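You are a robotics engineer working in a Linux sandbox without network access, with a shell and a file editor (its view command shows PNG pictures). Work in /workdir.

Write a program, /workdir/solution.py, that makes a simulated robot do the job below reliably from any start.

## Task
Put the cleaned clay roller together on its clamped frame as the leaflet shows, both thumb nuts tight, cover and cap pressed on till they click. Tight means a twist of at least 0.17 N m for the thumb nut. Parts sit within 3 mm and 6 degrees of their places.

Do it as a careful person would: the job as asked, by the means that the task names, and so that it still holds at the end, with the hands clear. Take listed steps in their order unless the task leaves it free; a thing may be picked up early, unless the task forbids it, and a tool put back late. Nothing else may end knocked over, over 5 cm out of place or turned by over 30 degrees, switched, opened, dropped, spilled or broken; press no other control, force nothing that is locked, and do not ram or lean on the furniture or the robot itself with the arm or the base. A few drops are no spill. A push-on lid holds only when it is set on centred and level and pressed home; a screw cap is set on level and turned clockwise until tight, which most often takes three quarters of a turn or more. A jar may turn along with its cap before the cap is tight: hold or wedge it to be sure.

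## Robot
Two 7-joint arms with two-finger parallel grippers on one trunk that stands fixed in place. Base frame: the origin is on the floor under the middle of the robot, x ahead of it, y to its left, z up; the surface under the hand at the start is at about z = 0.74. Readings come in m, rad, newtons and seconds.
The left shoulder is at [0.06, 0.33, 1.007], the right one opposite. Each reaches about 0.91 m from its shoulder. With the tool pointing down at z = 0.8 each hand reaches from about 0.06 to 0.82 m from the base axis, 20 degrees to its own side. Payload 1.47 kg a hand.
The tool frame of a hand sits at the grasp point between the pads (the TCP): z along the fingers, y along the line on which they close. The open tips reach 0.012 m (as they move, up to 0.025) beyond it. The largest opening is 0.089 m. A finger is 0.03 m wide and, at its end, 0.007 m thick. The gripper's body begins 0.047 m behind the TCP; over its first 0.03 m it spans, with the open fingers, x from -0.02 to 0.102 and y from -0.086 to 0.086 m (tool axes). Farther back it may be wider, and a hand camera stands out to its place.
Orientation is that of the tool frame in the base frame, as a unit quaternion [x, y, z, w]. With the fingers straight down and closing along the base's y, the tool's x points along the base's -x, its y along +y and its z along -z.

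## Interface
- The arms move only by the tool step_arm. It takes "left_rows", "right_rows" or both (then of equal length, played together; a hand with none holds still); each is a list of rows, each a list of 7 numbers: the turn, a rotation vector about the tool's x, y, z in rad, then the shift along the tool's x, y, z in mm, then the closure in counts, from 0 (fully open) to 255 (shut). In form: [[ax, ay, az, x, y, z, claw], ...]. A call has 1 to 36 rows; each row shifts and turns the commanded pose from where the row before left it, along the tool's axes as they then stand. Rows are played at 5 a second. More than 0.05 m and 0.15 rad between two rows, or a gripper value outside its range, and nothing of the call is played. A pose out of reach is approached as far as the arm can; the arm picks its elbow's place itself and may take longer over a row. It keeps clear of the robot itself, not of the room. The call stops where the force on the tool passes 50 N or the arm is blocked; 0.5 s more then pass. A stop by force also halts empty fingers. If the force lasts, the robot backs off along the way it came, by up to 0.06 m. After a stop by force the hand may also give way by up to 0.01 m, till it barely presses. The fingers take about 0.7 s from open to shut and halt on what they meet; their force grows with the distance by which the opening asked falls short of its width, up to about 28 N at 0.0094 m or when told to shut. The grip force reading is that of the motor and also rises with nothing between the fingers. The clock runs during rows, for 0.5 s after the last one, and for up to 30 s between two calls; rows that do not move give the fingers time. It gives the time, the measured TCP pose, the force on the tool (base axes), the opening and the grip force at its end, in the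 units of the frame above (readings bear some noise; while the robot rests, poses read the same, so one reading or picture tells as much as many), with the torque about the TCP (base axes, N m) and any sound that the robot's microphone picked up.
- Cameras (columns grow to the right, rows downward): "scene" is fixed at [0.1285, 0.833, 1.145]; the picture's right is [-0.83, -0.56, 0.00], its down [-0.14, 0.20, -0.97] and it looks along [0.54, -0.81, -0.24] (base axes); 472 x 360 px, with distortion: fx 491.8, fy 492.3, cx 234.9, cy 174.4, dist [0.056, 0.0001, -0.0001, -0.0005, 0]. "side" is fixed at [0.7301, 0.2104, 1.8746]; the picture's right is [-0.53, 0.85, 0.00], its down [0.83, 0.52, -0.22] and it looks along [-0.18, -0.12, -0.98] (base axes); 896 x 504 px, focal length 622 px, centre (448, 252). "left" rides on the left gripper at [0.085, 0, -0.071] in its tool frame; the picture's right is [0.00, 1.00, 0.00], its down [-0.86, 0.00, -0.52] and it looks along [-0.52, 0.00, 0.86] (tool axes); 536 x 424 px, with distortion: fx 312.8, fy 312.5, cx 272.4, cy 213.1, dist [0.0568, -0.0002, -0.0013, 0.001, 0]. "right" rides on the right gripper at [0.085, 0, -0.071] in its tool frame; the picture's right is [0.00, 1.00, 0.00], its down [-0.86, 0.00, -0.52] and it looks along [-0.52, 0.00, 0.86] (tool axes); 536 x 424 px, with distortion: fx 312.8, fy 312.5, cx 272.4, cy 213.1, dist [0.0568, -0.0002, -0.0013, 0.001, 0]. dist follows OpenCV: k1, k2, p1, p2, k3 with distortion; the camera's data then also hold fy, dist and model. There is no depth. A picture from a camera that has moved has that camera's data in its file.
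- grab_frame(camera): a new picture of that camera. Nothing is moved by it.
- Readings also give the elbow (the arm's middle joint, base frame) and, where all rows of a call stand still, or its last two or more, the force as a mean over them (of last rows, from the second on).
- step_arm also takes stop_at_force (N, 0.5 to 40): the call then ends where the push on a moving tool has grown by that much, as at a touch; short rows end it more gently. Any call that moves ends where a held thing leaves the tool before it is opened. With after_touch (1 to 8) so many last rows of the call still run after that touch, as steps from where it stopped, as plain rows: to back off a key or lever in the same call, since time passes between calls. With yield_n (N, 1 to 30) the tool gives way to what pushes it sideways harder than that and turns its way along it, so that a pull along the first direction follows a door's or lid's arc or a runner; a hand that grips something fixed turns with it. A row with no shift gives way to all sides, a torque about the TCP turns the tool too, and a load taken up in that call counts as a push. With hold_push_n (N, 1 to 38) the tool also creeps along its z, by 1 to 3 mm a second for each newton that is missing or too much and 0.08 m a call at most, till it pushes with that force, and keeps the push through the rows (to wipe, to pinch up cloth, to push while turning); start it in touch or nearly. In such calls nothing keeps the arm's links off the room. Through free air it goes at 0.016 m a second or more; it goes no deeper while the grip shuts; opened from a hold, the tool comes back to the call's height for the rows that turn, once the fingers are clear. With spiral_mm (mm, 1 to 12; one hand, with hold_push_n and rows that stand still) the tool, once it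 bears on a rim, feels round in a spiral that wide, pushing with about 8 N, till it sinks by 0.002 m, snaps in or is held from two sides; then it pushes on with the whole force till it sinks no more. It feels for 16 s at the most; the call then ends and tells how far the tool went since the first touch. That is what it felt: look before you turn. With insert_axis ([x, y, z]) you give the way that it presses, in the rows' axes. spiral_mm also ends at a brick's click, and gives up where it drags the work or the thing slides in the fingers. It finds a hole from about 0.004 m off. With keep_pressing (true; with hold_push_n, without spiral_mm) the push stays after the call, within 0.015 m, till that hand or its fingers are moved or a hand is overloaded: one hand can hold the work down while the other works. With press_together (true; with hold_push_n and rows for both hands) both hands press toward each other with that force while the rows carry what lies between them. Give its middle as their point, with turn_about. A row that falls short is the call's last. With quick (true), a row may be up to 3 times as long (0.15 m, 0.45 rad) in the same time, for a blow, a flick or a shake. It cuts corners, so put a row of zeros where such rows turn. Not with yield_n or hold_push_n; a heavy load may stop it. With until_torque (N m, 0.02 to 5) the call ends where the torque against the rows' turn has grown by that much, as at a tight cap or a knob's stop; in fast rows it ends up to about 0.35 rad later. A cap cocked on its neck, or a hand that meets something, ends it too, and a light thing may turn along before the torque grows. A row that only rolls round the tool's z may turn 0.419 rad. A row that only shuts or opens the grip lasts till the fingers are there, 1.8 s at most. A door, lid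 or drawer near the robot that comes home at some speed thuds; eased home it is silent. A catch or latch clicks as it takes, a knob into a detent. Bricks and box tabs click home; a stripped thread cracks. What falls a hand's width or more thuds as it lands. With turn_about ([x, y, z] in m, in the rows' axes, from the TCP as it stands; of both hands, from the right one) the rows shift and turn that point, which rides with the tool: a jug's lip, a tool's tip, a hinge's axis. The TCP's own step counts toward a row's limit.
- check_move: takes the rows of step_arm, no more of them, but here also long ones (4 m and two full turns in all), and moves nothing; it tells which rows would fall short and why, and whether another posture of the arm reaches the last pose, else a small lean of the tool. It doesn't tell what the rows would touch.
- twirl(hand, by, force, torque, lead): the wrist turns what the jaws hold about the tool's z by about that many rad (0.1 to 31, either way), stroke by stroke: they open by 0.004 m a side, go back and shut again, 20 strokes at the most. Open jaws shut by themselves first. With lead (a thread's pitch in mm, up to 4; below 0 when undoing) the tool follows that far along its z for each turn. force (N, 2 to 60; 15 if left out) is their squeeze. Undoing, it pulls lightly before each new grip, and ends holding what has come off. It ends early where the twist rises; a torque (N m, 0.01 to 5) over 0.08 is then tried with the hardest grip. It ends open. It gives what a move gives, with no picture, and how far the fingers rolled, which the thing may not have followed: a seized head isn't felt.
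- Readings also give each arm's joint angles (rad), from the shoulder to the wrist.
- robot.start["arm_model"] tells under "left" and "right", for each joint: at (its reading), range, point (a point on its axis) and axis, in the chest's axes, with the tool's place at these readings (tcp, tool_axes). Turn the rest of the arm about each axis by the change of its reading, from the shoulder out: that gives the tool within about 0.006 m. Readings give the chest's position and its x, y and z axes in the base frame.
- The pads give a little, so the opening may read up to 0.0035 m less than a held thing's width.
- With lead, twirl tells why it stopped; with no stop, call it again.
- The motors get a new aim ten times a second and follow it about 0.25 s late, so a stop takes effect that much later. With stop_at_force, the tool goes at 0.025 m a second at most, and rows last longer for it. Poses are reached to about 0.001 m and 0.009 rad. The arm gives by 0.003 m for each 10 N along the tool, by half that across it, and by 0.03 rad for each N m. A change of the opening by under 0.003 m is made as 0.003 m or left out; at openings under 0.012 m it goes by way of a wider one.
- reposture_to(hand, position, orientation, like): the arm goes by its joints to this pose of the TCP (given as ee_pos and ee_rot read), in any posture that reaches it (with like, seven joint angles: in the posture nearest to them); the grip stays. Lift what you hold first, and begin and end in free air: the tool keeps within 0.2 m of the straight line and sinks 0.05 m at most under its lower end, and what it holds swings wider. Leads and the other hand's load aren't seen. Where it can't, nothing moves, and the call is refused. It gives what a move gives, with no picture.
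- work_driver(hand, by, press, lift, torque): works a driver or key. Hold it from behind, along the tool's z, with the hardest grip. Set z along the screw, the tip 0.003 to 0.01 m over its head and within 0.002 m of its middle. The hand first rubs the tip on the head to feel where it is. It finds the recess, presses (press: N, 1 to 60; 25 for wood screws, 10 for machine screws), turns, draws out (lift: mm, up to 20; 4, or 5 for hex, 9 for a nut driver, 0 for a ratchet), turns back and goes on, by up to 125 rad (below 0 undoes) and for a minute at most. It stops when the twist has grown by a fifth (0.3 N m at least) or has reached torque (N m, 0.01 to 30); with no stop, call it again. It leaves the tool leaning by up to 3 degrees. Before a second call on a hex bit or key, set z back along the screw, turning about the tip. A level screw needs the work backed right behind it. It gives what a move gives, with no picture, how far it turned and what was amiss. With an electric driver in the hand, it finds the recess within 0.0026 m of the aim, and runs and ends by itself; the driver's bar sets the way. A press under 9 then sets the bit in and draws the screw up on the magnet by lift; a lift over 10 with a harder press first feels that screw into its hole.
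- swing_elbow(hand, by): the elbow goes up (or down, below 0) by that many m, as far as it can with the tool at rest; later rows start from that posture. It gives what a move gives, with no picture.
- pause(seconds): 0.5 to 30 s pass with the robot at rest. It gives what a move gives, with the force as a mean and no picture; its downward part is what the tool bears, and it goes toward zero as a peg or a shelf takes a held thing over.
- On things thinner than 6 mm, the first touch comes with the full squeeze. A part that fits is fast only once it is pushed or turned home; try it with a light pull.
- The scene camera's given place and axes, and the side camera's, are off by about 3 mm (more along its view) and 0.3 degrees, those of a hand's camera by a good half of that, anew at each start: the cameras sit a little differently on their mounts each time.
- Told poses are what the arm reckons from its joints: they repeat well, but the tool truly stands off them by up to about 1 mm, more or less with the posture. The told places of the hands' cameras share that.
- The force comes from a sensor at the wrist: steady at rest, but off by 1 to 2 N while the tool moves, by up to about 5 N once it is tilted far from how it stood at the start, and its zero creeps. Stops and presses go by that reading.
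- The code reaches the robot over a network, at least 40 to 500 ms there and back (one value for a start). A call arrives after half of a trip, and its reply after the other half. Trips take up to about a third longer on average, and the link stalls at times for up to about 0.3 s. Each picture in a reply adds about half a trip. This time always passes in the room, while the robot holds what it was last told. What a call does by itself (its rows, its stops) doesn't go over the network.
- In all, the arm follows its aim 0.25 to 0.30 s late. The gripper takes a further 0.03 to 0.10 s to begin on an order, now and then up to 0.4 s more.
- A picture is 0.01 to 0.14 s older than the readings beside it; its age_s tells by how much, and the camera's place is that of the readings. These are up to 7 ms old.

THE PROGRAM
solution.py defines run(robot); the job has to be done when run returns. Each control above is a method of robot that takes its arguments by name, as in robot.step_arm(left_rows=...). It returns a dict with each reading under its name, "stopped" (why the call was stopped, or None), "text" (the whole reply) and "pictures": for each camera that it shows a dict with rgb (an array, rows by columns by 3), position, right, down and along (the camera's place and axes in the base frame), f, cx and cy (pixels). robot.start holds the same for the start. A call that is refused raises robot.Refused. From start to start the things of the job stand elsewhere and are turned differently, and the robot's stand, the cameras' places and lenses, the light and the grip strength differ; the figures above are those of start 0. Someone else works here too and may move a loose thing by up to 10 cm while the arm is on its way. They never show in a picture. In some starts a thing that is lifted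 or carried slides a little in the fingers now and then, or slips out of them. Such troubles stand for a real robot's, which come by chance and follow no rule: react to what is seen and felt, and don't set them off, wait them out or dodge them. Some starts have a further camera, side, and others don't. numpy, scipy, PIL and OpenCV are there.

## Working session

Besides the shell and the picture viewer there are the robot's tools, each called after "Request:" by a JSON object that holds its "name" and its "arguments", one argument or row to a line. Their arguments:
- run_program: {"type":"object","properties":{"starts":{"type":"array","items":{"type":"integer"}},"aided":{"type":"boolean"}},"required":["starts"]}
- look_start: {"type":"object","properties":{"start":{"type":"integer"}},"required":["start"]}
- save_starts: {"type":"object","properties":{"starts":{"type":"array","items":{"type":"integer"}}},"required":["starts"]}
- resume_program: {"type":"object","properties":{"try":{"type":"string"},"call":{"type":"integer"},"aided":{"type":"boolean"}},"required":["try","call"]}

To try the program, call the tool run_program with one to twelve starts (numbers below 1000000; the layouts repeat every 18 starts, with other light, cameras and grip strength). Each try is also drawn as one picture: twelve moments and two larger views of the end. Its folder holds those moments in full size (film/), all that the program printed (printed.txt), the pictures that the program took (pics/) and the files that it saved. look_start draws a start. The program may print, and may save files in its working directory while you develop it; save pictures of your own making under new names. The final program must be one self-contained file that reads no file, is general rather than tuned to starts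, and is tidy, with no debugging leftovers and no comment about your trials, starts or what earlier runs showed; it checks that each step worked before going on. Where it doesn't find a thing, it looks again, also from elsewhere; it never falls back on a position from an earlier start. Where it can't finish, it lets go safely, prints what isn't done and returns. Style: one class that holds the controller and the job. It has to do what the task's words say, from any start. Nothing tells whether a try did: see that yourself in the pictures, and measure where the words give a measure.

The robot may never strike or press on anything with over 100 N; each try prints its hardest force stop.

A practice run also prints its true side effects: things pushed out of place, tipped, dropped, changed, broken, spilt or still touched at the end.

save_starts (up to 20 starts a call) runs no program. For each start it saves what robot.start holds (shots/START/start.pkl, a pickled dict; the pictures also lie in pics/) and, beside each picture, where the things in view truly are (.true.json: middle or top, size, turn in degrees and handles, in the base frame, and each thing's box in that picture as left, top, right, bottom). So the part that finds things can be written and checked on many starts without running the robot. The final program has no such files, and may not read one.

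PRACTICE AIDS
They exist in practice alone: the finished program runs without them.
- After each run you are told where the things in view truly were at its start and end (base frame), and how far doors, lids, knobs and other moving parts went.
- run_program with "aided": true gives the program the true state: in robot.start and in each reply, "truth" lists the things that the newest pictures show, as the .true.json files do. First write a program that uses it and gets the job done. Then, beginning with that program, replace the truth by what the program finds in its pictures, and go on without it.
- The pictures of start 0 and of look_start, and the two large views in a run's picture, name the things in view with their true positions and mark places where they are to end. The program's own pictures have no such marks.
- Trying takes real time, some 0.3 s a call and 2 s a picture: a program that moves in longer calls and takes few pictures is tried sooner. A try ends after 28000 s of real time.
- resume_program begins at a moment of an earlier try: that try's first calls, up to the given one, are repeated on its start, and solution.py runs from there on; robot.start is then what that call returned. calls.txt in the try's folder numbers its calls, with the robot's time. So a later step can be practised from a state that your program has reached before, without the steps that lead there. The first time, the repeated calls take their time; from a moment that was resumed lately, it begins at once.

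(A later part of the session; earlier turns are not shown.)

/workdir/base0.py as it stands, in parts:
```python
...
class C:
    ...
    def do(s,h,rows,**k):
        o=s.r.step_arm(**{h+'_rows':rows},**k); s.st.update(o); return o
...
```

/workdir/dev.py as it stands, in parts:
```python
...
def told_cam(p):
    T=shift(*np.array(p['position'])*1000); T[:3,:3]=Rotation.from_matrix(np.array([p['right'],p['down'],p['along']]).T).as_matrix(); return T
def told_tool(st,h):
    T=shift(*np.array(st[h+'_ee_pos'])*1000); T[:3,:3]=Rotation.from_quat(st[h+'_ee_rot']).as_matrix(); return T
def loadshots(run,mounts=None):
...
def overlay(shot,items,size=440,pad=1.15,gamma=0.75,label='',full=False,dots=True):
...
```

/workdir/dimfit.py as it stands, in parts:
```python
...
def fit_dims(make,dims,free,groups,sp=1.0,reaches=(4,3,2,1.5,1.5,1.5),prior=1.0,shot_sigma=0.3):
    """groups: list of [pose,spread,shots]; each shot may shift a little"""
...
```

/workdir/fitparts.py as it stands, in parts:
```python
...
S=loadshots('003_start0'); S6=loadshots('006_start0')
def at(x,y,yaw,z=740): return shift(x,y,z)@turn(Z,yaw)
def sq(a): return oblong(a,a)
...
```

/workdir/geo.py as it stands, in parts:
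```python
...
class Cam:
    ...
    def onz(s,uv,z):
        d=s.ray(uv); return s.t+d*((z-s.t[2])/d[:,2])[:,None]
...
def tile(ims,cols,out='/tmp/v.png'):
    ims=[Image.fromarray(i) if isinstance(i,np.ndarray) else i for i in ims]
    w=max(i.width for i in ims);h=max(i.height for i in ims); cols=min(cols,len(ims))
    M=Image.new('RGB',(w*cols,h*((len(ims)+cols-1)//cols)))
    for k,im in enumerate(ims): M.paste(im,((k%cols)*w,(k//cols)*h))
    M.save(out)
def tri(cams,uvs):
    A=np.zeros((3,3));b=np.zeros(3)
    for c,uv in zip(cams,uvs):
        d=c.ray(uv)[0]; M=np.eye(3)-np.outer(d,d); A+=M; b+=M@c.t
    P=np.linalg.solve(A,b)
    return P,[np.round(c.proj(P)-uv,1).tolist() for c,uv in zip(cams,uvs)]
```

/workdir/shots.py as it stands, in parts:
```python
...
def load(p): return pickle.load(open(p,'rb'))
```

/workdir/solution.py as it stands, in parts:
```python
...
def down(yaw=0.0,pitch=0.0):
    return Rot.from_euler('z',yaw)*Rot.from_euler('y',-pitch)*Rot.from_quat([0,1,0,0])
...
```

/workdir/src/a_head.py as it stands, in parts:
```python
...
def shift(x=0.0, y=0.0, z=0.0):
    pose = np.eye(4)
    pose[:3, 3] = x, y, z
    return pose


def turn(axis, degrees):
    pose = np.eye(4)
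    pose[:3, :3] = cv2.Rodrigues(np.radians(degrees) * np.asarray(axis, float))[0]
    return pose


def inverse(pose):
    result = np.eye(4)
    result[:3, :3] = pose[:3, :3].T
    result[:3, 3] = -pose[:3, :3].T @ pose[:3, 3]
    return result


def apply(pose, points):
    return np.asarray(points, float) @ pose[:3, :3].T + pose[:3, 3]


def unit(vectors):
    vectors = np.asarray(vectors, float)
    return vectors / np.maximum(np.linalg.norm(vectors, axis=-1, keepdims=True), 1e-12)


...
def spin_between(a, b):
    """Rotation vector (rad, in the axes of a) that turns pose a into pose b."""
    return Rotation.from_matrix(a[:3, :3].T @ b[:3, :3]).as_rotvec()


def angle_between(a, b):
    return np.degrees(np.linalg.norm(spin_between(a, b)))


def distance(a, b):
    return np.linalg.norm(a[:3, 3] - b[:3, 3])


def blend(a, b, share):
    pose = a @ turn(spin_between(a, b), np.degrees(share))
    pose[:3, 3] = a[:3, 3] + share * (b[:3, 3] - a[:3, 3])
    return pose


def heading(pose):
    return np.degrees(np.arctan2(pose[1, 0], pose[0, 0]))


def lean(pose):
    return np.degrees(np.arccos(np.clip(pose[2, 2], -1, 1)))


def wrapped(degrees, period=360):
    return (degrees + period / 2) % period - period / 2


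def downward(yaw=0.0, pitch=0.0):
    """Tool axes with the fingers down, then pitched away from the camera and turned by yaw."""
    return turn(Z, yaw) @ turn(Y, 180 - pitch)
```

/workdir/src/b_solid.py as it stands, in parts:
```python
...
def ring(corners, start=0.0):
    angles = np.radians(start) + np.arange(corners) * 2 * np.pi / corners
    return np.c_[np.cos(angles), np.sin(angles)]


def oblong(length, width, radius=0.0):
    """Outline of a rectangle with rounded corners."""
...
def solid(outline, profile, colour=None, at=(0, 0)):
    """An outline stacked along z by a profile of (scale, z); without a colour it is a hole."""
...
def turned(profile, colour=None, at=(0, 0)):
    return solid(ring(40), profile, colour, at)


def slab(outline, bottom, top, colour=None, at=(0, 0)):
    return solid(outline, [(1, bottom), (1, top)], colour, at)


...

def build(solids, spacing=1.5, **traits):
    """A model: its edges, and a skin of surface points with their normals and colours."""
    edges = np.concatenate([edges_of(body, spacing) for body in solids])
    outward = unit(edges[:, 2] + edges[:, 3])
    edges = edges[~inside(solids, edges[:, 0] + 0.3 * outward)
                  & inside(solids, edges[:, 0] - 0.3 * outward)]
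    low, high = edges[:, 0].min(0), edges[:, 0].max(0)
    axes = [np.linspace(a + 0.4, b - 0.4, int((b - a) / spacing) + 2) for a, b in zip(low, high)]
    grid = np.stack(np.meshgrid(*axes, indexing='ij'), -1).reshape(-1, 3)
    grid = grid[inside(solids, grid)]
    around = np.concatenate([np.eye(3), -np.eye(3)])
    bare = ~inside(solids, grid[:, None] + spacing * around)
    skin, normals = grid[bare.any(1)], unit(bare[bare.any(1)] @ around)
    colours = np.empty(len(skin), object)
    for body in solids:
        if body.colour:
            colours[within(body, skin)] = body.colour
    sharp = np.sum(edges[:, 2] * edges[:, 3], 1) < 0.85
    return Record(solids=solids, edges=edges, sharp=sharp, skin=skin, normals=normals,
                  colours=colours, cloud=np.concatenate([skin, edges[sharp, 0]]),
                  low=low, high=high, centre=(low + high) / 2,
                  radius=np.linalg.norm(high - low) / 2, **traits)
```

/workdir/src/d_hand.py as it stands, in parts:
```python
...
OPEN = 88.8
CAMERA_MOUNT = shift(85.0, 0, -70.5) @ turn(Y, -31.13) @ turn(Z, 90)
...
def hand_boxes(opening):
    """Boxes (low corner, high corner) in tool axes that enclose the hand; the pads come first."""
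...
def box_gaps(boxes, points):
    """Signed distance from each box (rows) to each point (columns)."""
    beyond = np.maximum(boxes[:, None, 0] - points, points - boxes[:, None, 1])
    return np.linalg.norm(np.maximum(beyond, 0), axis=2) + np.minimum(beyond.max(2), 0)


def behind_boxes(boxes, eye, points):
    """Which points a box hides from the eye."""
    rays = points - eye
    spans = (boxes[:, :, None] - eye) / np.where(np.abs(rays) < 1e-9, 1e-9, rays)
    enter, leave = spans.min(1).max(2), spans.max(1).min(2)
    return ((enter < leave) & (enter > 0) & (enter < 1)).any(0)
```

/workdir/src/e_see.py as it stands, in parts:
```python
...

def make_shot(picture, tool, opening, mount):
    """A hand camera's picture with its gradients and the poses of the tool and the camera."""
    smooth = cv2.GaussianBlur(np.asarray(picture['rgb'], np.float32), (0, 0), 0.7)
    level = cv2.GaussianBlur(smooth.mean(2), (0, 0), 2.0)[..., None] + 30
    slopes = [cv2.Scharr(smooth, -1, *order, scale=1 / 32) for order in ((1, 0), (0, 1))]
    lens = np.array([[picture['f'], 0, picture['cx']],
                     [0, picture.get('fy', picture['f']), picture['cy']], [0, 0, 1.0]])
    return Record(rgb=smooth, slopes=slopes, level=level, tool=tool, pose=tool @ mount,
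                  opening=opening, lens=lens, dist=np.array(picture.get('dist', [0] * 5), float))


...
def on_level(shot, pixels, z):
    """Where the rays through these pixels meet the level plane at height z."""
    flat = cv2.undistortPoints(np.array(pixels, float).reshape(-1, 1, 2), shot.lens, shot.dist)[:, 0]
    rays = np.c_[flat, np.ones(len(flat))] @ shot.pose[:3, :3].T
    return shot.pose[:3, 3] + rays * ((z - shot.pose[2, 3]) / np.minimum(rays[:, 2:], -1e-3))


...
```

View /tmp/v.png

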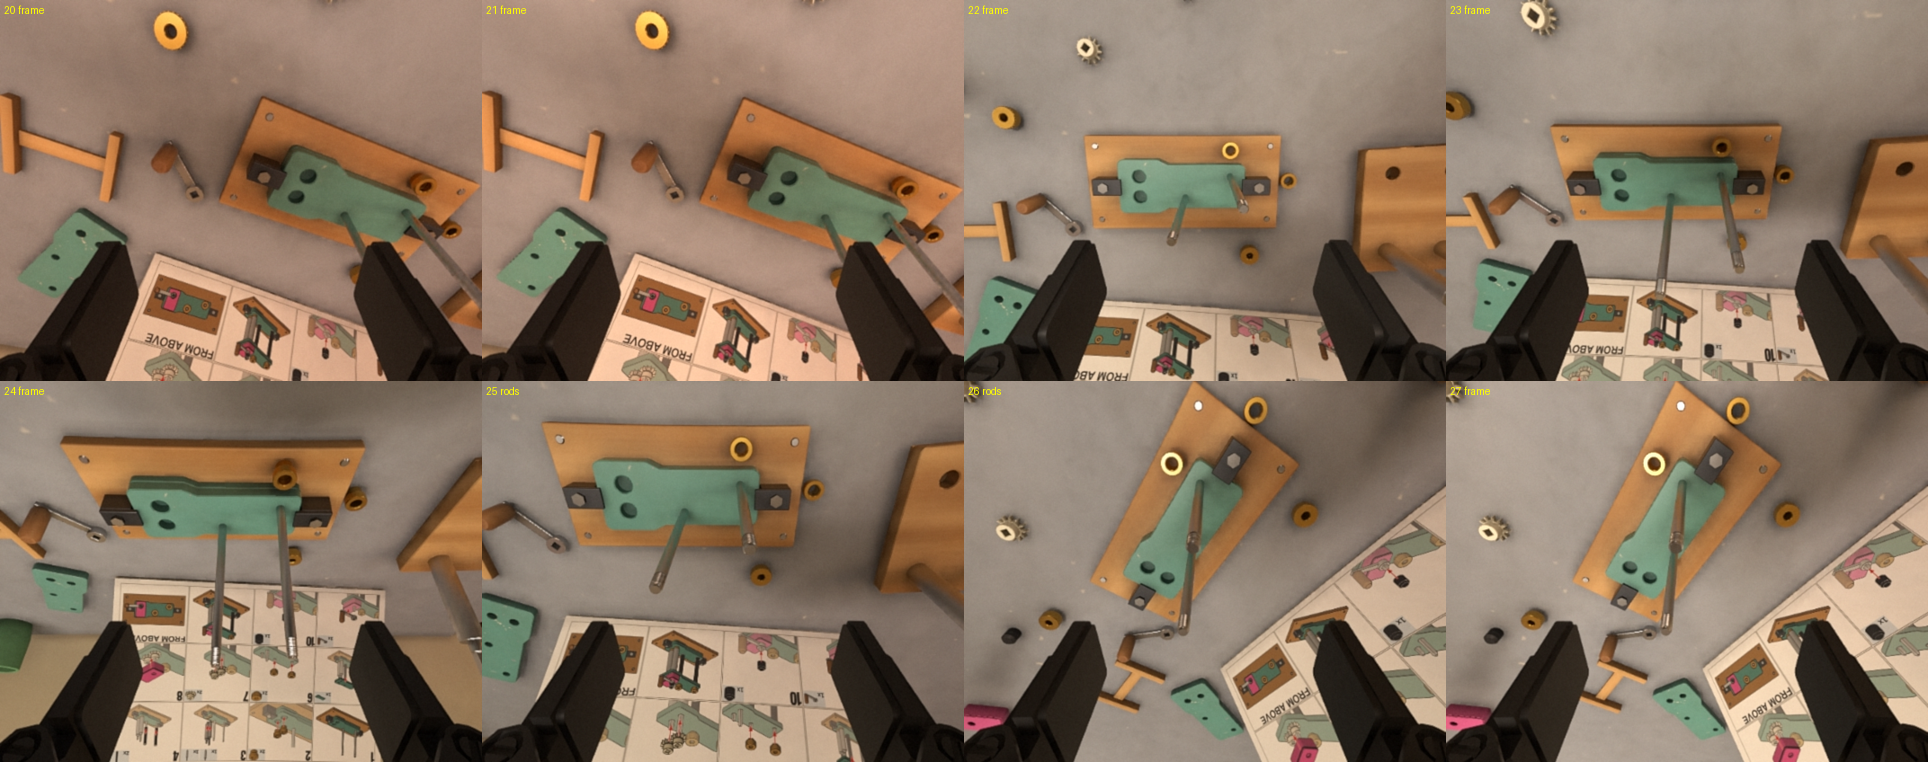

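```bash
cd /workdir && cat > fitparts2.py <<'EOF'
from fitparts import *
ims=[]
def show(m,T,shots,**k):
    for s in shots: ims.append(overlay(s,[(m,T)],size=380,**k))
flat=[3,3,0.5,0.3,0.3,10]
def bush(d): return [turned([(d['cr'],0),(d['cr'],d['ch']),(d['r'],d['ch']),(d['r'],d['h'])],'b'),turned([(d['br'],0),(d['br'],d['h'])])]
d=dict(cr=7.3,ch=9,r=9.5,h=17,br=5.6); d,Ts,m=fit_dims(bush,d,list(d),[[at(552,102,0,752),flat,[S[i] for i in (20,23,24,25,26,29,30,31)]],[at(591,176,0),flat,[S[i] for i in (23,24,25,26)]]]); print([T[:3,3] for T in Ts]); show(m,Ts[0],[S[30],S[31],S[24]]); show(m,Ts[1],[S[24],S[26]])
def board(d):
    return [slab(oblong(d['L'],d['W']),0,d['H'],'w')]+[turned([(d['hr'],5),(d['hr'],d['H'])],None,(u,d['fv'])) for u in (d['u0'],d['u1'])]
d=dict(L=195,W=160,H=21,hr=7,u0=65,u1=-2,fv=-50)
T,s=fit(build(board(d),2),at(627,365,-87),S[28:32],flat); print(s)
d,(TB,),m=fit_dims(board,d,list(d),[[T,flat,S[28:32]]],sp=1.5,prior=3); print(TB[:3,3],heading(TB)); show(m,TB,S[28:30])
def roller(d): return [turned([(d['r'],15),(d['r'],d['bh']),(d['jr'],d['bh']),(d['jr'],d['jh'])],'s'),solid(sq(1),[(d['sq'],d['jh']),(d['sq'],d['h']-d['c']),(d['st'],d['h'])],'s')]
for name,x,y,h in (('long',681,303,167),('short',677,370,144)):
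    d=dict(r=11,bh=114,jr=5,jh=126,sq=7,h=h,c=4,st=3)
    d,(T,),m=fit_dims(roller,d,list(d),[[at(x,y,-87,746),[2,2,.1,.2,.2,3],S[28:32]]],prior=1.5); print(name,apply(inverse(TB),T[:3,3]),heading(T))
    mm=build(roller(d)[1:]+[turned([(d['r'],100),(d['r'],d['bh']),(d['jr'],d['bh']),(d['jr'],d['jh'])],'s')],1.0); show(mm,T,S[29:32])
def tube(d): return [turned([(d['r'],0),(d['r'],d['h'])],'k'),turned([(d['br'],0),(d['br'],d['h'])])]
d=dict(r=7.5,h=109,br=4.7); d,Ts,m=fit_dims(tube,d,list(d),[[at(673,437,0,761),[2,2,.1,.2,.2,3],S[28:32]],[at(573,431,0,761),[2,2,.1,.2,.2,3],S[28:30]]]); print([apply(inverse(TB),T[:3,3]) for T in Ts])
def rest(d): return [slab(oblong(d['b'],d['W']),0,d['H'],'w',(s*d['u'],0)) for s in (1,-1)]+[slab(oblong(2*d['u'],d['cb']),0,d['ch'],'w')]
d=dict(b=12,W=80,H=12,u=44,cb=12,ch=6)
c=on_level(S[18],[(273,212)],752)[0]; T,s=fit(build(rest(d),1.5),at(c[0],c[1],-90),S[18:19],[5,5,.1,.1,.1,5],reaches=(8,5,3,2)); print(s)
d,(T,),m=fit_dims(rest,d,list(d),[[T,flat,[S[i] for i in (18,19,20,4,5,26)]]],prior=3); print(T[:3,3],heading(T)); show(m,T,[S[18],S[5]])
tile(ims,5)
EOF
python3 fitparts2.py
```

```text
cr=7.02(0.11) ch=9.50(0.25) r=9.58(0.03) h=16.96(0.21) br=5.83(0.04)
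support [0.51 0.65 0.64 0.78 0.79 0.69 0.66 0.65 0.77]
[array([551.74, 102.01, 752.25]), array([591.8, 175.9, 739.8])]
0.46960936851287116
L=195.00(0.30) W=159.06(0.30) H=19.33(0.25) hr=8.43(0.06) u0=64.69(0.18) u1=-2.32(0.16) fv=-50.23(0.15)
support [0.74 0.66 0.63 0.73]
[628.67 365.14 740.52] -86.58509776975865
r=10.87(0.04) bh=113.58(0.25) jr=4.86(0.09) jh=124.64(0.33) sq=6.95(0.08) h=167.11(0.29) c=4.00(0.43) st=3.52(0.26)
support [0.58 0.71 0.65 0.6 ]
long [64.77 49.69  5.25] -87.35222467501282
r=10.91(0.04) bh=113.76(0.25) jr=4.93(0.09) jh=124.78(0.31) sq=7.02(0.15) h=144.35(0.37) c=4.46(0.59) st=3.99(0.28)
support [0.62 0.67 0.59 0.49]
short [-2.08 49.77  5.26] -87.45955772897862
r=7.80(0.02) h=108.14(0.16) br=4.47(0.06)
support [0.91 0.87 0.88 0.9  0.91 0.88]
[array([-69.66,  50.11,  20.27]), array([-69.6 , -50.23,  20.73])]
0.33329008406097976
b=9.69(0.07) W=83.03(0.35) H=11.33(0.12) u=44.85(0.07) cb=16.01(0.20) ch=4.25(0.08)
support [0.55 0.74 0.57 0.78 0.79 0.64]
[ 658.01 -234.54  740.26] -89.93898349759218
```

View /tmp/v.png

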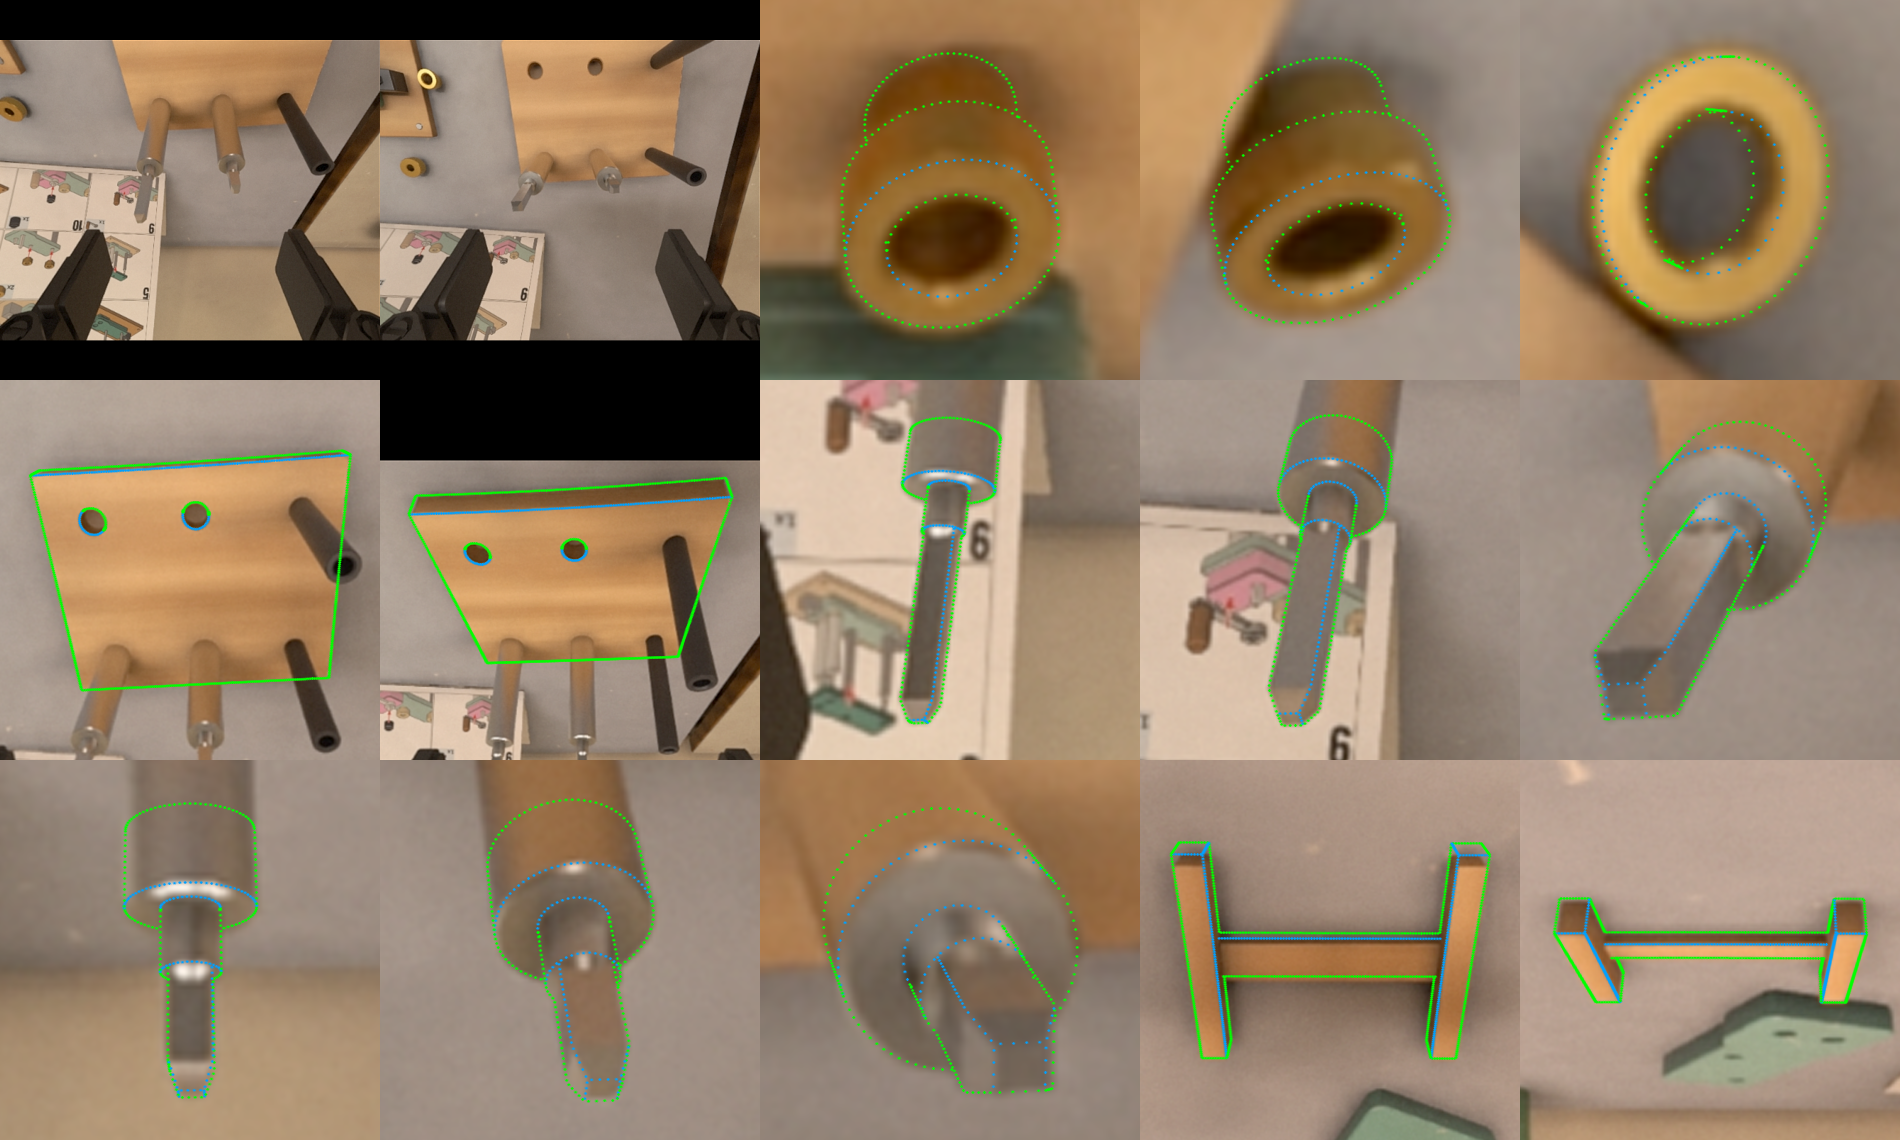

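```bash
cd /workdir && cat > fitleaf.py <<'EOF'
from dimfit import *
from geo import Cam,tri
import json
d=pickle.load(open('shots/0/start.pkl','rb'))
side,scene=Cam(d['pictures']['side']),Cam(d['pictures']['scene'])
print(side.onz([(272,311),(469,452)],0.74), scene.onz([(80,274),(233,217)],0.74))
print(tri([side,scene],[(165,370),(205,117)]))
S=loadshots('003_start0')
print(on_level(S[24],[(128,218),(428,233)],740))
EOF
python3 fitleaf.py; python3 - <<'EOF'
import sys; sys.path.insert(0,'/workdir')
import os; os.chdir('/workdir')
from dimfit import *
import json
F=json.load(open('frames.json'))
def fixed_shot(p):
    s=make_shot(p,shift(0,0,5000),88,np.eye(4)); s.pose=told_cam(p); s.raw=p['rgb']; return s
def leaf(d): return [slab(oblong(d['W'],d['H']),0,0.9,'p',(0,d['H']/2))]
ims=[]
dd=dict(W=390,H=280)
for i in (0,2,6,8,13,15,16):
    d=pickle.load(open(f'shots/{i}/start.pkl','rb')); shots=[fixed_shot(d['pictures'][c]) for c in ('side','scene')]
    f=np.array(F[str(i)]); m=build(leaf(dd),3) if i==0 else m
    best=(0,None)
    for dx in (190,210,230,250):
      for yaw in (-100,-90,-80):
       for dy in (-30,0,30):
        T,s=fit(m,shift(f[0,3]+dx,f[1,3]+dy,741)@turn(Z,yaw)@turn(X,62),shots,[15,15,1,1,4,5],reaches=(14,9,6,3,2),pivot=np.zeros(3))
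        if s>best[0]: best=(s,T)
    s,T=best
    if i==0:
        dd,(T,),m=fit_dims(leaf,dd,['W','H'],[[T,[5,5,1,3,3,3],shots]],sp=3,prior=20,reaches=(12,9,6,4,3,2),shot_sigma=3)
    print(i,round(s,2),T[:3,3]-f[:3,3],heading(T),lean(T))
    ims+=[overlay(x,[(m,T)],size=270) for x in shots]
tile(ims,7)
EOF
```

```text
[[ 0.78 -0.14  0.74]
 [ 0.8   0.3   0.74]] [[ 0.84  0.29  0.74]
 [ 0.79 -0.14  0.74]]
(array([ 0.9 , -0.16,  0.98]), [[-0.4, -12.9], [-7.1, 0.6]])
[[ 769.28 -126.33  740.  ]
 [ 810.2   302.27  740.  ]]
W=401.66(1.20) H=281.67(0.81)
support [0.47 0.77]
0 0.55 [203.43  29.16   0.33] -98.37730220548461 60.94082881329793
2 0.47 [251.18  -3.32   0.1 ] -77.85951589426622 58.332800521816
6 0.62 [220.17  24.86   0.67] -101.1576026819605 61.01976520658215
8 0.54 [202.49  25.06   2.64] -96.89681831436874 60.43284054746437
13 0.53 [191.     6.06   2.63] -91.01148593755384 62.98824135576716
15 0.69 [232.72  42.41   1.99] -90.9507815478743 59.705424922616906
16 0.63 [212.44 -13.13   2.03] -82.64563899881438 61.343377135348916
```

View /tmp/v.png

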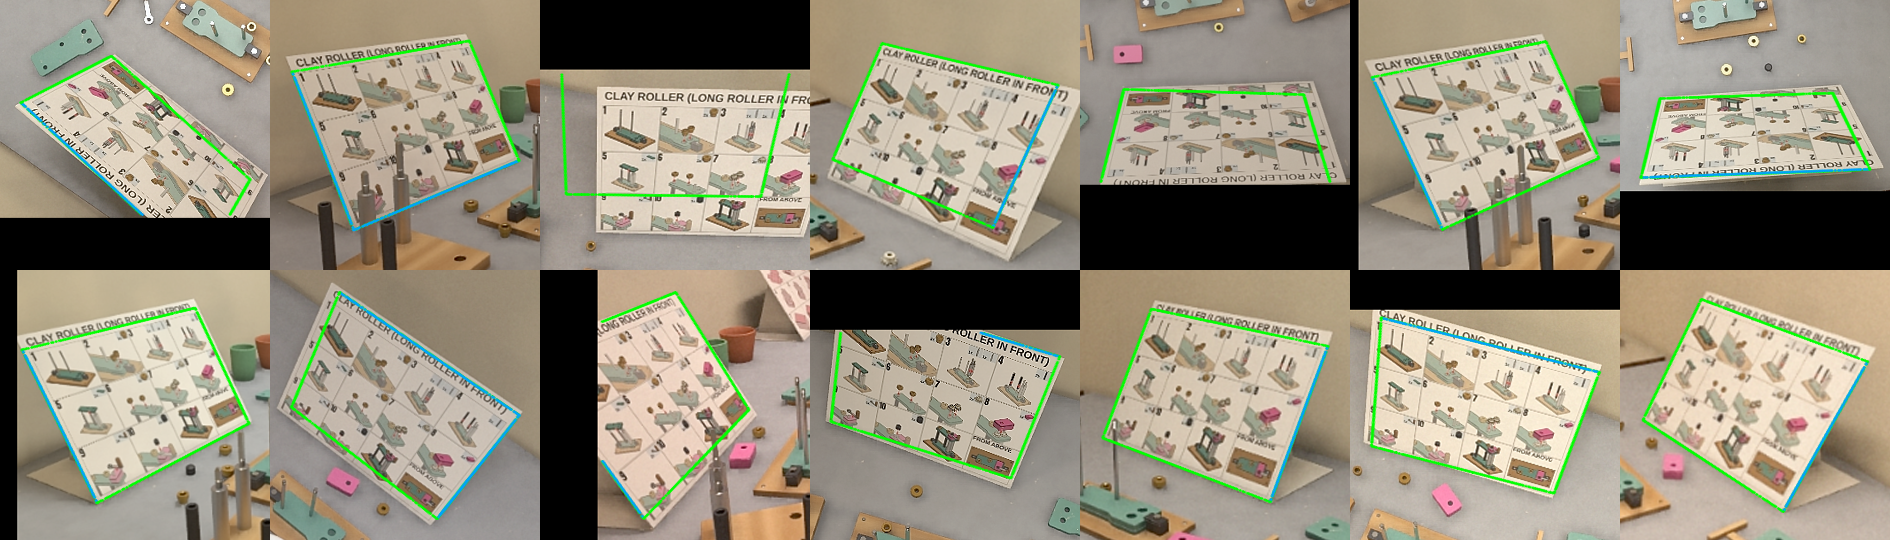

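```bash
cd /workdir && python3 - <<'EOF'
s=open('src/b_solid.py').read()
old=s[s.index("    sharp = np.sum(edges[:, 2] * edges[:, 3], 1) < 0.85"):]
new='''    sharp = np.sum(edges[:, 2] * edges[:, 3], 1) < 0.85
    cloud = thinned(np.concatenate([edges[:, 0], skin]), spacing)
    return Record(solids=solids, edges=edges, sharp=sharp, skin=skin, normals=normals,
                  colours=colours, cloud=cloud, coarse=thinned(cloud, 6), low=low, high=high,
                  centre=(low + high) / 2, radius=np.linalg.norm(high - low) / 2, **traits)
'''
s=s.replace(old,new)
s=s.replace('''def build(solids''','''def thinned(points, spacing):
    return points[np.unique(np.floor(points / spacing), axis=0, return_index=True)[1]]


def build(solids''')
open('src/b_solid.py','w').write(s)
EOF
cat > src/c_parts.py <<'EOF'


# ---------------------------------------------------------------- the parts

TABLE = 740.0
FRONT, BACK = (51.1, -12.5), (51.1, 12.5)
RODS = (-58.2, -13.0), (-4.1, 13.0)
SQUARE = oblong(1, 1)


def cheek_outline():
    wide, narrow = oblong(152, 65.7, 7), oblong(152, 53.6, 7)
    taper = np.array([(28.6, 32.85), (15.8, 26.8)])
    return np.concatenate([wide[:7], taper, narrow[7:21], taper[::-1] * (1, -1), wide[21:]])


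def teeth_outline():
    tooth = np.array([(9.7, -1.5), (14.3, -0.6), (14.3, 0.6), (9.7, 1.5)])
    return np.concatenate([tooth @ turn(Z, 30 * k)[:2, :2].T for k in range(12)])


def hole(radius, bottom, top, at=(0, 0)):
    return turned([(radius, bottom), (radius, top)], None, at)


def band(width, bottom, top, spins=None, at=(0, 0)):
    """A stretch of a part that the pads can hold; spins lists the headings, if not all will do."""
    return Record(width=width, bottom=bottom, top=top, spins=spins, at=at)


def roller(name, length):
    return build([turned([(3.5, 0), (5, 2), (5, 15), (11, 15), (11, 114), (5, 114), (5, 125)], 'steel'),
                  solid(SQUARE, [(7, 125), (7, length - 4), (3.6, length)], 'steel')], 2.0,
                 name=name, symmetry=90, bands=[band(22, 96, 114)])


FRAME = build([slab(oblong(240, 119.5), 0.3, 11.3, 'wood'), slab(cheek_outline(), 11.3, 29.5, 'green')]
              + [hole(8, 18, 29.5, at) for at in (FRONT, BACK)]
              + [turned([(4, 29.5), (4, 162), (2.5, 165.5)], 'steel', at) for at in RODS]
              + [slab(oblong(34, 20), 11.3, 33.5, 'black', (u, 0)) for u in (-88.5, 88.5)]
              + [solid(ring(6, 30), [(6.1, 33.5), (6.1, 38.2)], 'steel', (u, 0)) for u in (-92, 92)],
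              2.5, name='frame', symmetry=360)
BOARD = build([slab(oblong(195, 159.4), 0.3, 20.3, 'wood')]
              + [hole(8.4, 6, 20.3, (u, -50)) for u in (64.7, -2.2)], 3.5, name='parts board', symmetry=360)
REST = build([slab(oblong(9.8, 83), 0.3, 11.7, 'wood', (u, 0)) for u in (-45, 45)]
             + [slab(oblong(90, 16), 0.3, 4.6, 'wood')], 2.0, name='rest', symmetry=180)
BUSH = build([turned([(7.1, 0), (7.1, 9.4), (9.55, 9.4), (9.55, 17)], 'brass'), hole(5.8, 0, 17)],
             name='bush', symmetry=0, bands=[band(19, 9.4, 17)])
LONG_ROLLER, SHORT_ROLLER = roller('long roller', 167), roller('short roller', 144)
TUBE = build([turned([(7.8, 0), (7.8, 108.6)], 'black'), hole(4.5, 0, 108.6)], 2.0,
             name='spacer tube', symmetry=0, bands=[band(15.6, 87, 108.6)])
PLATE = build([slab(cheek_outline(), 0.4, 11.2, 'green')]
              + [hole(5.7, 0, 12, at) for at in (FRONT, BACK)] + [hole(4.6, 0, 12, at) for at in RODS],
              2.0, name='side plate', symmetry=360, bands=[band(54, 0, 12, (0, 180))])
NUT = build([turned([(7.7, 0), (7.7, 5.2), (12.1, 5.2), (12.1, 16)], 'brass'), hole(4.9, 0, 16)],
            name='thumb nut', symmetry=0, bands=[band(24.5, 5.2, 16)])
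GEAR = build([slab(teeth_outline(), 0, 6.3, 'ivory'), turned([(9, 6.3), (9, 15.8)], 'ivory'),
              slab(7.7 * SQUARE, 0, 16)], name='gear', symmetry=90, bands=[band(18, 7, 16)])
COVER = build([slab(oblong(37, 62, 5), 0, 20.6, 'pink'), slab(oblong(33, 58, 3), 0, 18.4),
               hole(5.8, 0, 21, (0, -12.6))], name='cover', symmetry=360,
              bands=[band(37, 7, 21, (90, 270)), band(62, 7, 21, (0, 180))])
CRANK = build([turned([(9.55, 0), (9.55, 9)], 'steel'), slab(oblong(63, 10), 0, 4.8, 'steel', (31.5, 0)),
               turned([(7.9, 4.8), (8.9, 7.5), (8.9, 38.5), (6, 42.8)], 'brown', (54, 0)),
               slab(8.2 * SQUARE, 0, 9)], name='crank', symmetry=360, bands=[band(19, 0, 9, (0, 180))])
CAP = build([turned([(8.9, 0), (8.9, 13.7), (6, 16.8)], 'black'), hole(5.5, 0, 14)],
            name='cap', symmetry=0, bands=[band(18, 2, 14)])
EOF
cat >> src/d_hand.py <<'EOF'


# ---------------------------------------------------------------- the arm

HANDS = 'left', 'right'
ARM_LENGTH, WRIST_BACK, WRIST_ASIDE = 649.0, 247.0, 76.0


def wrist_of(shoulder, tool):
    """The wrist's centre, and the twist of its last joint (0 with the camera facing away)."""
    flange = tool[:3, 3] - WRIST_BACK * tool[:3, 2]
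    away = unit((flange - shoulder) @ tool[:3, :3] * (1, 1, 0))
    return flange - WRIST_ASIDE * tool[:3, :3] @ away, -np.degrees(np.arctan2(away[1], away[0]))


def tool_at(shoulder, position, axis, twist):
    """The tool's pose at this position, pointing along axis, with that twist of the wrist."""
    across = unit(np.cross(axis, position - shoulder))
    pose = shift(*position)
    pose[:3, :3] = np.c_[np.cross(across, axis), across, axis]
    return pose @ turn(Z, twist)


def strain(shoulder, tool):
    """A cost that rises toward the limits of the arm's reach and of its wrist."""
    wrist, twist = wrist_of(shoulder, tool)
    slack = ARM_LENGTH - np.linalg.norm(wrist - shoulder)
    if not 6 < slack < 500 or abs(twist) > 166:
        return np.inf
    return (max(45 - slack, slack - 430, 0) / 25) ** 2 + (max(abs(twist) - 130, 0) / 25) ** 2


def eased(path, stride=45.0):
    """Poses along path(0 to 1), one for each row, starting and ending gently."""
    fine = [path(share) for share in np.linspace(0, 1, 13)]
    effort = 12 * max(max(distance(a, b) / stride, angle_between(a, b) / 7.5) for a, b in zip(fine, fine[1:]))
    return [path(s * s * (3 - 2 * s)) for s in np.linspace(0, 1, int(1.5 * effort) + 3)[1:]]


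def straight(start, goal, stride=45.0):
    return eased(lambda share: blend(start, goal, share), stride)


def rows_along(poses, claw):
    return [[*map(float, spin_between(a, b)), *map(float, apply(inverse(a), b[:3, 3])), claw]
            for a, b in zip(poses, poses[1:])]
EOF
python3 - <<'EOF'
import time; t=time.time()
from dev import *
print(time.time()-t)
for m in (FRAME,BOARD,REST,BUSH,LONG_ROLLER,TUBE,PLATE,NUT,GEAR,COVER,CRANK,CAP): print(m.name,len(m.edges),len(m.skin),len(m.cloud),len(m.coarse))
d=pickle.load(open('shots/0/start.pkl','rb'))
p=d['pictures']['left']; print({k:v for k,v in p.items() if k!='rgb'})
for i in (0,1,2,3,4,5):
  d=pickle.load(open(f'shots/{i}/start.pkl','rb'))
  for h,sy in (('left',330),('right',-330)):
    T=told_tool(d,h); S=np.array([60,sy,1007.]); w,tw=wrist_of(S,T)
    M=inverse(T)@told_cam(d['pictures'][h])
    print(h,np.round(tw),np.degrees(d[h+'_joint angles']).round(),angle_between(tool_at(S,T[:3,3],T[:3,2],tw),T).round(3),np.degrees(spin_between(CAMERA_MOUNT,M)).round(2),(M[:3,3]-CAMERA_MOUNT[:3,3]).round(1))
EOF
```

```text
0.6290469169616699
frame 6226 12758 13575 2166
parts board 912 6514 6091 2181
rest 612 2564 2325 216
bush 1320 624 888 44
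long roller 3248 2110 3004 268
spacer tube 4560 2016 2640 228
side plate 1580 5839 5756 560
thumb nut 1360 1068 1336 68
gear 916 1064 1244 80
cover 1226 5210 5028 272
crank 1761 2220 2484 144
cap 1080 778 900 48
{'position': array([0.3031, 0.2504, 1.134 ]), 'right': array([1.e-03, 1.e+00, 4.e-04]), 'down': array([ 0.8543, -0.001 ,  0.5197]), 'along': array([ 5.197e-01, -2.000e-04, -8.543e-01]), 'f': 312.8, 'cx': 272.4, 'cy': 213.1, 'fy': 312.5, 'dist': array([ 0.0568, -0.0002, -0.0013,  0.001 ,  0.    ]), 'model': 'radial', 'age_s': 0.031}
left 166.0 [  76.  -43.  -43.  125.  -28.   89. -138.] 0.0 [-0.07 -0.01  0.06] [ 0.5 -0.1 -0.1]
right -143.0 [  45.  -14.   -7.  109.   -2.   85. -141.] 0.0 [-0.14 -0.08  0.04] [ 1.8 -0.4  0.1]
left -173.0 [-72. -34.  48. 119.  25.  86. 149.] 0.0 [-0.    0.05 -0.01] [-0.4  0.1 -0.1]
right -142.0 [  27.    6.   11.   91.   -1.   83. -142.] 0.0 [-0.   -0.01 -0.02] [-1.3  0.4 -0.1]
left -170.0 [-59. -30.  36. 118.  17.  88. 152.] 0.0 [ 0.01  0.06 -0.04] [ 0.9 -0.3 -0.3]
right -142.0 [  41.  -12.   -3.  103.   -1.   90. -142.] 0.0 [ 0.07  0.02 -0.02] [ 1.  -1.1  0.2]
left 144.0 [  39.  -15.   -2.  109.   -0.   86. -143.] 0.0 [0.02 0.07 0.01] [-0.  -0.6 -0.1]
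right -154.0 [  65.  -34.  -25.  116.  -14.   96. -138.] 0.0 [ 0.04 -0.01  0.06] [ 0.1 -0.8  0. ]
left 162.0 [  55.  -25.  -29.  117.  -12.   86. -150.] 0.0 [-0.01 -0.02 -0.03] [ 0.1 -0.6 -0.1]
right -141.0 [  37.  -11.    1.  102.    0.   89. -142.] 0.0 [-0.07 -0.05 -0.01] [ 0.2 -1.3  0.2]
left 161.0 [  37.  -22.  -15.  121.   -6.   80. -156.] 0.0 [-0.    0.04 -0.01] [ 0.3 -0.5 -0.1]
right -152.0 [  65.  -31.  -25.  116.  -13.   93. -138.] 0.0 [-0.03  0.   -0.02] [ 1.  -1.  -0.1]
```

```bash
cd /workdir && python3 - <<'EOF'
s=open('src/d_hand.py').read()
s=s.replace('''def behind_boxes(''','''def hand_room(tool, opening, cloud):
    """The least gap between the hand and the table or the cloud; behind the pads it counts less."""
    boxes, local = hand_boxes(opening), apply(inverse(tool), cloud)
    gaps = apply(tool, boxes.mean(1))[:, 2] - np.ptp(boxes, axis=1) @ np.abs(tool[2, :3]) / 2 - TABLE
    for group, margin in ((slice(0, 4), 10), (slice(4, 10), 20), (slice(10, None), 20)):
        low, high = boxes[group, 0].min(0) - margin, boxes[group, 1].max(0) + margin
        local = local[local[:, 2] < high[2]]
        near = local[np.all((local > low) & (local < high), 1)]
        gaps[group] = np.minimum(gaps[group], box_gaps(boxes[group], near).min(1, initial=np.inf))
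    return min(gaps[:2].min(), gaps[2:4].min() / 1.3, gaps[4:].min() / 2.5, 8.0)


def behind_boxes(''')
s=s.replace('''def eased(''','''def arm_room(shoulder, tool, cloud):
    """The gap between the cloud and the wrist or the forearm, taken at its lowest."""
    wrist = wrist_of(shoulder, tool)[0]
    spine = np.r_[np.linspace(tool[:3, 3] - 190 * tool[:3, 2], tool[:3, 3] - WRIST_BACK * tool[:3, 2], 2),
                  np.linspace(wrist, (wrist + shoulder) / 2, 7)]
    high = cloud[cloud[:, 2] > spine[:, 2].min() - 80]
    return np.linalg.norm(high - spine[:, None], axis=2).min(initial=spine[:, 2].min() - TABLE) - 55


def eased(''')
open('src/d_hand.py','w').write(s)
EOF
cat > src/m_move.py <<'EOF'


# ---------------------------------------------------------------- the robot at work

class Setback(Exception):
    """A step didn't work out as planned."""


class RollerAssembly:
    """Moves the two arms, keeps track of the things on the table, and does the job."""

    def __init__(self, robot):
        self.robot = robot
        self.readings = dict(robot.start)
        self.things = []
        self.clutter = np.zeros((0, 3))
        self.claws = dict.fromkeys(HANDS, 0)
        self.loads = dict.fromkeys(HANDS)
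        self.mounts = dict.fromkeys(HANDS, CAMERA_MOUNT)
        self.shoulders, self.wrist_senses, self.camera_offsets, self.rests = {}, {}, {}, {}
        for hand, side in zip(HANDS, (1, -1)):
            arm = robot.start['arm_model'][hand]
            self.shoulders[hand] = 1000 * np.add(robot.start['chest position'], arm['point'][1])
            self.wrist_senses[hand] = np.sign(np.dot(arm['axis'][6], arm['tool_axes'][2]))
            self.camera_offsets[hand] = (told_camera(robot.start['pictures'][hand])
                                         - self.tool(hand) @ CAMERA_MOUNT)[:3, 3]
            self.rests[hand] = tool_at(self.shoulders[hand], np.array([430, side * 620, 1060]), -Z, 0)

    # ------------------------------------------------------------ readings and moves

    def call(self, control, **arguments):
        reply = getattr(self.robot, control)(**arguments)
        self.readings.update(reply)
        return reply

    def tool(self, hand):
        pose = shift(*1000 * np.array(self.readings[hand + '_ee_pos']))
        pose[:3, :3] = Rotation.from_quat(self.readings[hand + '_ee_rot']).as_matrix()
        return pose

    def opening(self, hand):
        return 1000 * self.readings[hand + '_opening']

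    def force(self, hand):
        return np.array(self.readings[hand + '_ft_force'])

    def play(self, hand, poses, **options):
        """Leads the tool through these poses; the reply tells whether it was stopped."""
        rows = rows_along([self.tool(hand), *poses], self.claws[hand])
        for first in range(0, len(rows), 36):
            reply = self.call('step_arm', **{hand + '_rows': rows[first:first + 36]}, **options)
            if reply['stopped']:
                break
        return reply

    def glide(self, hand, goal, stride=25.0, **options):
        return self.play(hand, straight(self.tool(hand), goal, stride) + [goal] * 2, **options)

    def settle(self, hand, goal, tolerance=0.45):
        """Goes to a pose nearby, as exactly as the joints allow."""
        for _ in range(4):
            error = inverse(goal) @ self.tool(hand)
            if np.linalg.norm(error[:3, 3] * (1, 1, 0.6)) < tolerance and angle_between(error, np.eye(4)) < 0.3:
                return
            if self.glide(hand, goal)['stopped']:
                raise Setback('the hand met something')
            tolerance += 0.1

    def set_opening(self, hand, opening):
        self.claws[hand] = int(np.clip(round((OPEN - opening) / 0.35), 0, 255))
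        return self.call('step_arm', **{hand + '_rows': [[0] * 6 + [self.claws[hand]]]})

    def in_reach(self, hand, poses):
        """Asks the robot whether the arm can follow these poses from its present posture."""
        picked = np.unique(np.linspace(0, len(poses) - 1, 36).round().astype(int))
        rows = rows_along([self.tool(hand), *(poses[k] for k in picked)], self.claws[hand])
        return 'fall short' not in self.robot.check_move(**{hand + '_rows': rows})['text']

    # ------------------------------------------------------------ paths

    def obstacles(self, *without, detail='cloud'):
        """Surface points of all that stands on the table."""
        points = np.concatenate([self.clutter] + [
            apply(thing.pose, getattr(thing.model, detail)) for thing in self.things
            if thing.state not in ('held', 'lost') and not any(thing is other for other in without)])
        return points[points[:, 2] > TABLE + 1.5]

    def passable(self, hand, tool, cloud):
        """Whether the arm and its load have room to spare at this pose of the tool."""
        shoulder, load = self.shoulders[hand], self.loads[hand]
        if np.linalg.norm(wrist_of(shoulder, tool)[0] - shoulder) > ARM_LENGTH - 4:
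            return False
        if load:
            pose, model = tool @ inverse(load.grasp), load.model
            gaps = box_gaps(np.array([[model.low, model.high]]), apply(inverse(pose), cloud))
            if gaps.min(initial=apply(pose, model.coarse)[:, 2].min() - TABLE) < 14:
                return False
        return hand_room(tool, self.opening(hand), cloud) > 7.5 and arm_room(shoulder, tool, cloud) > 12

    def routes(self, hand, goal):
        """Clear ways to the goal, the lowest first: straight up, across in a bow, and straight down."""
        shoulder, start = self.shoulders[hand], self.tool(hand)
        joint = self.wrist_senses[hand] * np.degrees(self.readings[hand + '_joint angles'][6])
        cloud = self.obstacles(detail='coarse')
        ends = [[lifted for lifted in (shift(z=z) @ pose for z in (0, 15, 35, 70, 110, 150, 190, 240, 300))
                 if self.passable(hand, lifted, cloud)] for pose in (start, goal)]
        choices = itertools.product(*ends, (0, 50, 110, 180), (0, 0.2, 0.4))
        for a, b, rise, draw in sorted(choices, key=lambda c: c[0][2, 3] + c[1][2, 3] + 1.5 * c[2] + 400 * c[3]):
            twists = joint + wrapped(wrist_of(shoulder, a)[1] - joint), wrist_of(shoulder, b)[1]

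            def across(share):
                position = a[:3, 3] + share * (b[:3, 3] - a[:3, 3])
                position += np.sin(np.pi * share) * (rise * Z + draw * (shoulder - position) * (1, 1, 0))
                axis = unit(a[:3, 2] + share * (b[:3, 2] - a[:3, 2]))
                return tool_at(shoulder, position, axis, np.interp(share, (0, 1), twists))

            count = int((distance(a, b) + 2 * rise + 900 * draw + 2 * abs(twists[1] - twists[0])) / 14) + 3
            shares = sorted(np.linspace(0, 1, count)[1:-1], key=lambda share: (share * 61.8) % 1)
            if all(self.passable(hand, across(share), cloud) for share in shares):
                yield ((straight(start, a) if distance(start, a) else []) + eased(across)
                       + (straight(b, goal) if distance(b, goal) else []))

    def travel(self, hand, goal, then=()):
        """Goes to the goal round the obstacles, in a posture that also reaches the poses after it."""
        other = HANDS[hand == 'left']
        if goal is not self.rests[hand] and not self.loads[other]:
            self.withdraw(other)
        for remedy in (None, self.raise_elbow, self.start_afresh):
            if remedy:
                remedy(hand)
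            for poses in itertools.islice(self.routes(hand, goal), 3):
                if self.in_reach(hand, [*poses, *then]):
                    if self.play(hand, poses + [goal] * 2)['stopped'] or distance(self.tool(hand), goal) > 12:
                        raise Setback('the arm was stopped on its way')
                    return
        raise Setback('no way leads there')

    def withdraw(self, hand):
        if distance(self.tool(hand), self.rests[hand]) > 20:
            self.travel(hand, self.rests[hand])

    def raise_elbow(self, hand):
        try:
            self.call('swing_elbow', hand=hand, by=0.2)
        except self.robot.Refused:
            pass

    def start_afresh(self, hand):
        pass
EOF
python3 - <<'EOF'
s=open('/workdir/src/e_see.py').read()
s=s.replace('''def make_shot(''','''def told_camera(picture):
    pose = shift(*1000 * np.array(picture['position']))
    pose[:3, :3] = Rotation.from_matrix(np.c_[picture['right'], picture['down'], picture['along']]).as_matrix()
    return pose


def make_shot(''')
open('/workdir/src/e_see.py','w').write(s)
EOF
cat > src/n_look.py <<'EOF'

    # ------------------------------------------------------------ looking

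    def snap(self, hand):
        picture = self.robot.grab_frame(camera=hand)['pictures'][hand]
        tool = shift(*-self.camera_offsets[hand]) @ told_camera(picture) @ inverse(CAMERA_MOUNT)
        return make_shot(picture, tool, self.opening(hand), self.mounts[hand])

    def overview(self, hand, spots, height=370):
        """Pictures from straight above these spots."""
        shots = []
        for x, y in spots:
            camera = shift(x, y, TABLE + height) @ downward(90 if hand == 'left' else -90) @ turn(Z, 90)
            self.travel(hand, camera @ inverse(CAMERA_MOUNT))
            shots.append(self.snap(hand))
        return shots
EOF
cat > build.py <<'EOF'
import glob,sys
s=''.join(open(f).read() for f in sorted(glob.glob('/workdir/src/*.py')))
for f in sys.argv[1:]: s+='\n\n'+open(f).read()
open('/workdir/solution.py','w').write(s); compile(s,'solution.py','exec'); print(len(s.splitlines()),'lines')
EOF
cat > dev_survey.py <<'EOF'
import pickle,time
def run(robot):
    job=RollerAssembly(robot); out=[]
    call=job.call
    def logged(control,**k):
        r=call(control,**k)
        print(control,{a:(len(b) if isinstance(b,list) else b) for a,b in k.items()},r['stopped'],r['clock'],[np.degrees(r[h+'_joint angles']).round().astype(int).tolist() for h in HANDS],file=log); return r
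    job.call=logged; log=open('log.txt','w')
    grab=robot.grab_frame
    class R:
        def __getattr__(s,n): return getattr(robot,n)
        def grab_frame(s,camera):
            o=grab(camera=camera); p=dict(o['pictures'][camera]); p.update(hand=camera,tag='',st={k:v for k,v in job.readings.items() if k not in('pictures','text','truth','arm_model')},truth=o.get('truth')); out.append(p); return o
        def check_move(s,**k):
            o=robot.check_move(**k); print('check',o['text'],file=log); return o
    job.robot=R()
    for hand,spots in (('left',[(430,400),(640,400),(640,130),(430,130)]),('right',[(430,-140),(640,-140),(640,-410),(430,-410)])):
        job.overview(hand,spots)
    pickle.dump(out,open('shots.pkl','wb')); log.close()
EOF
python3 build.py dev_survey.py
```

```text
745 lines
```

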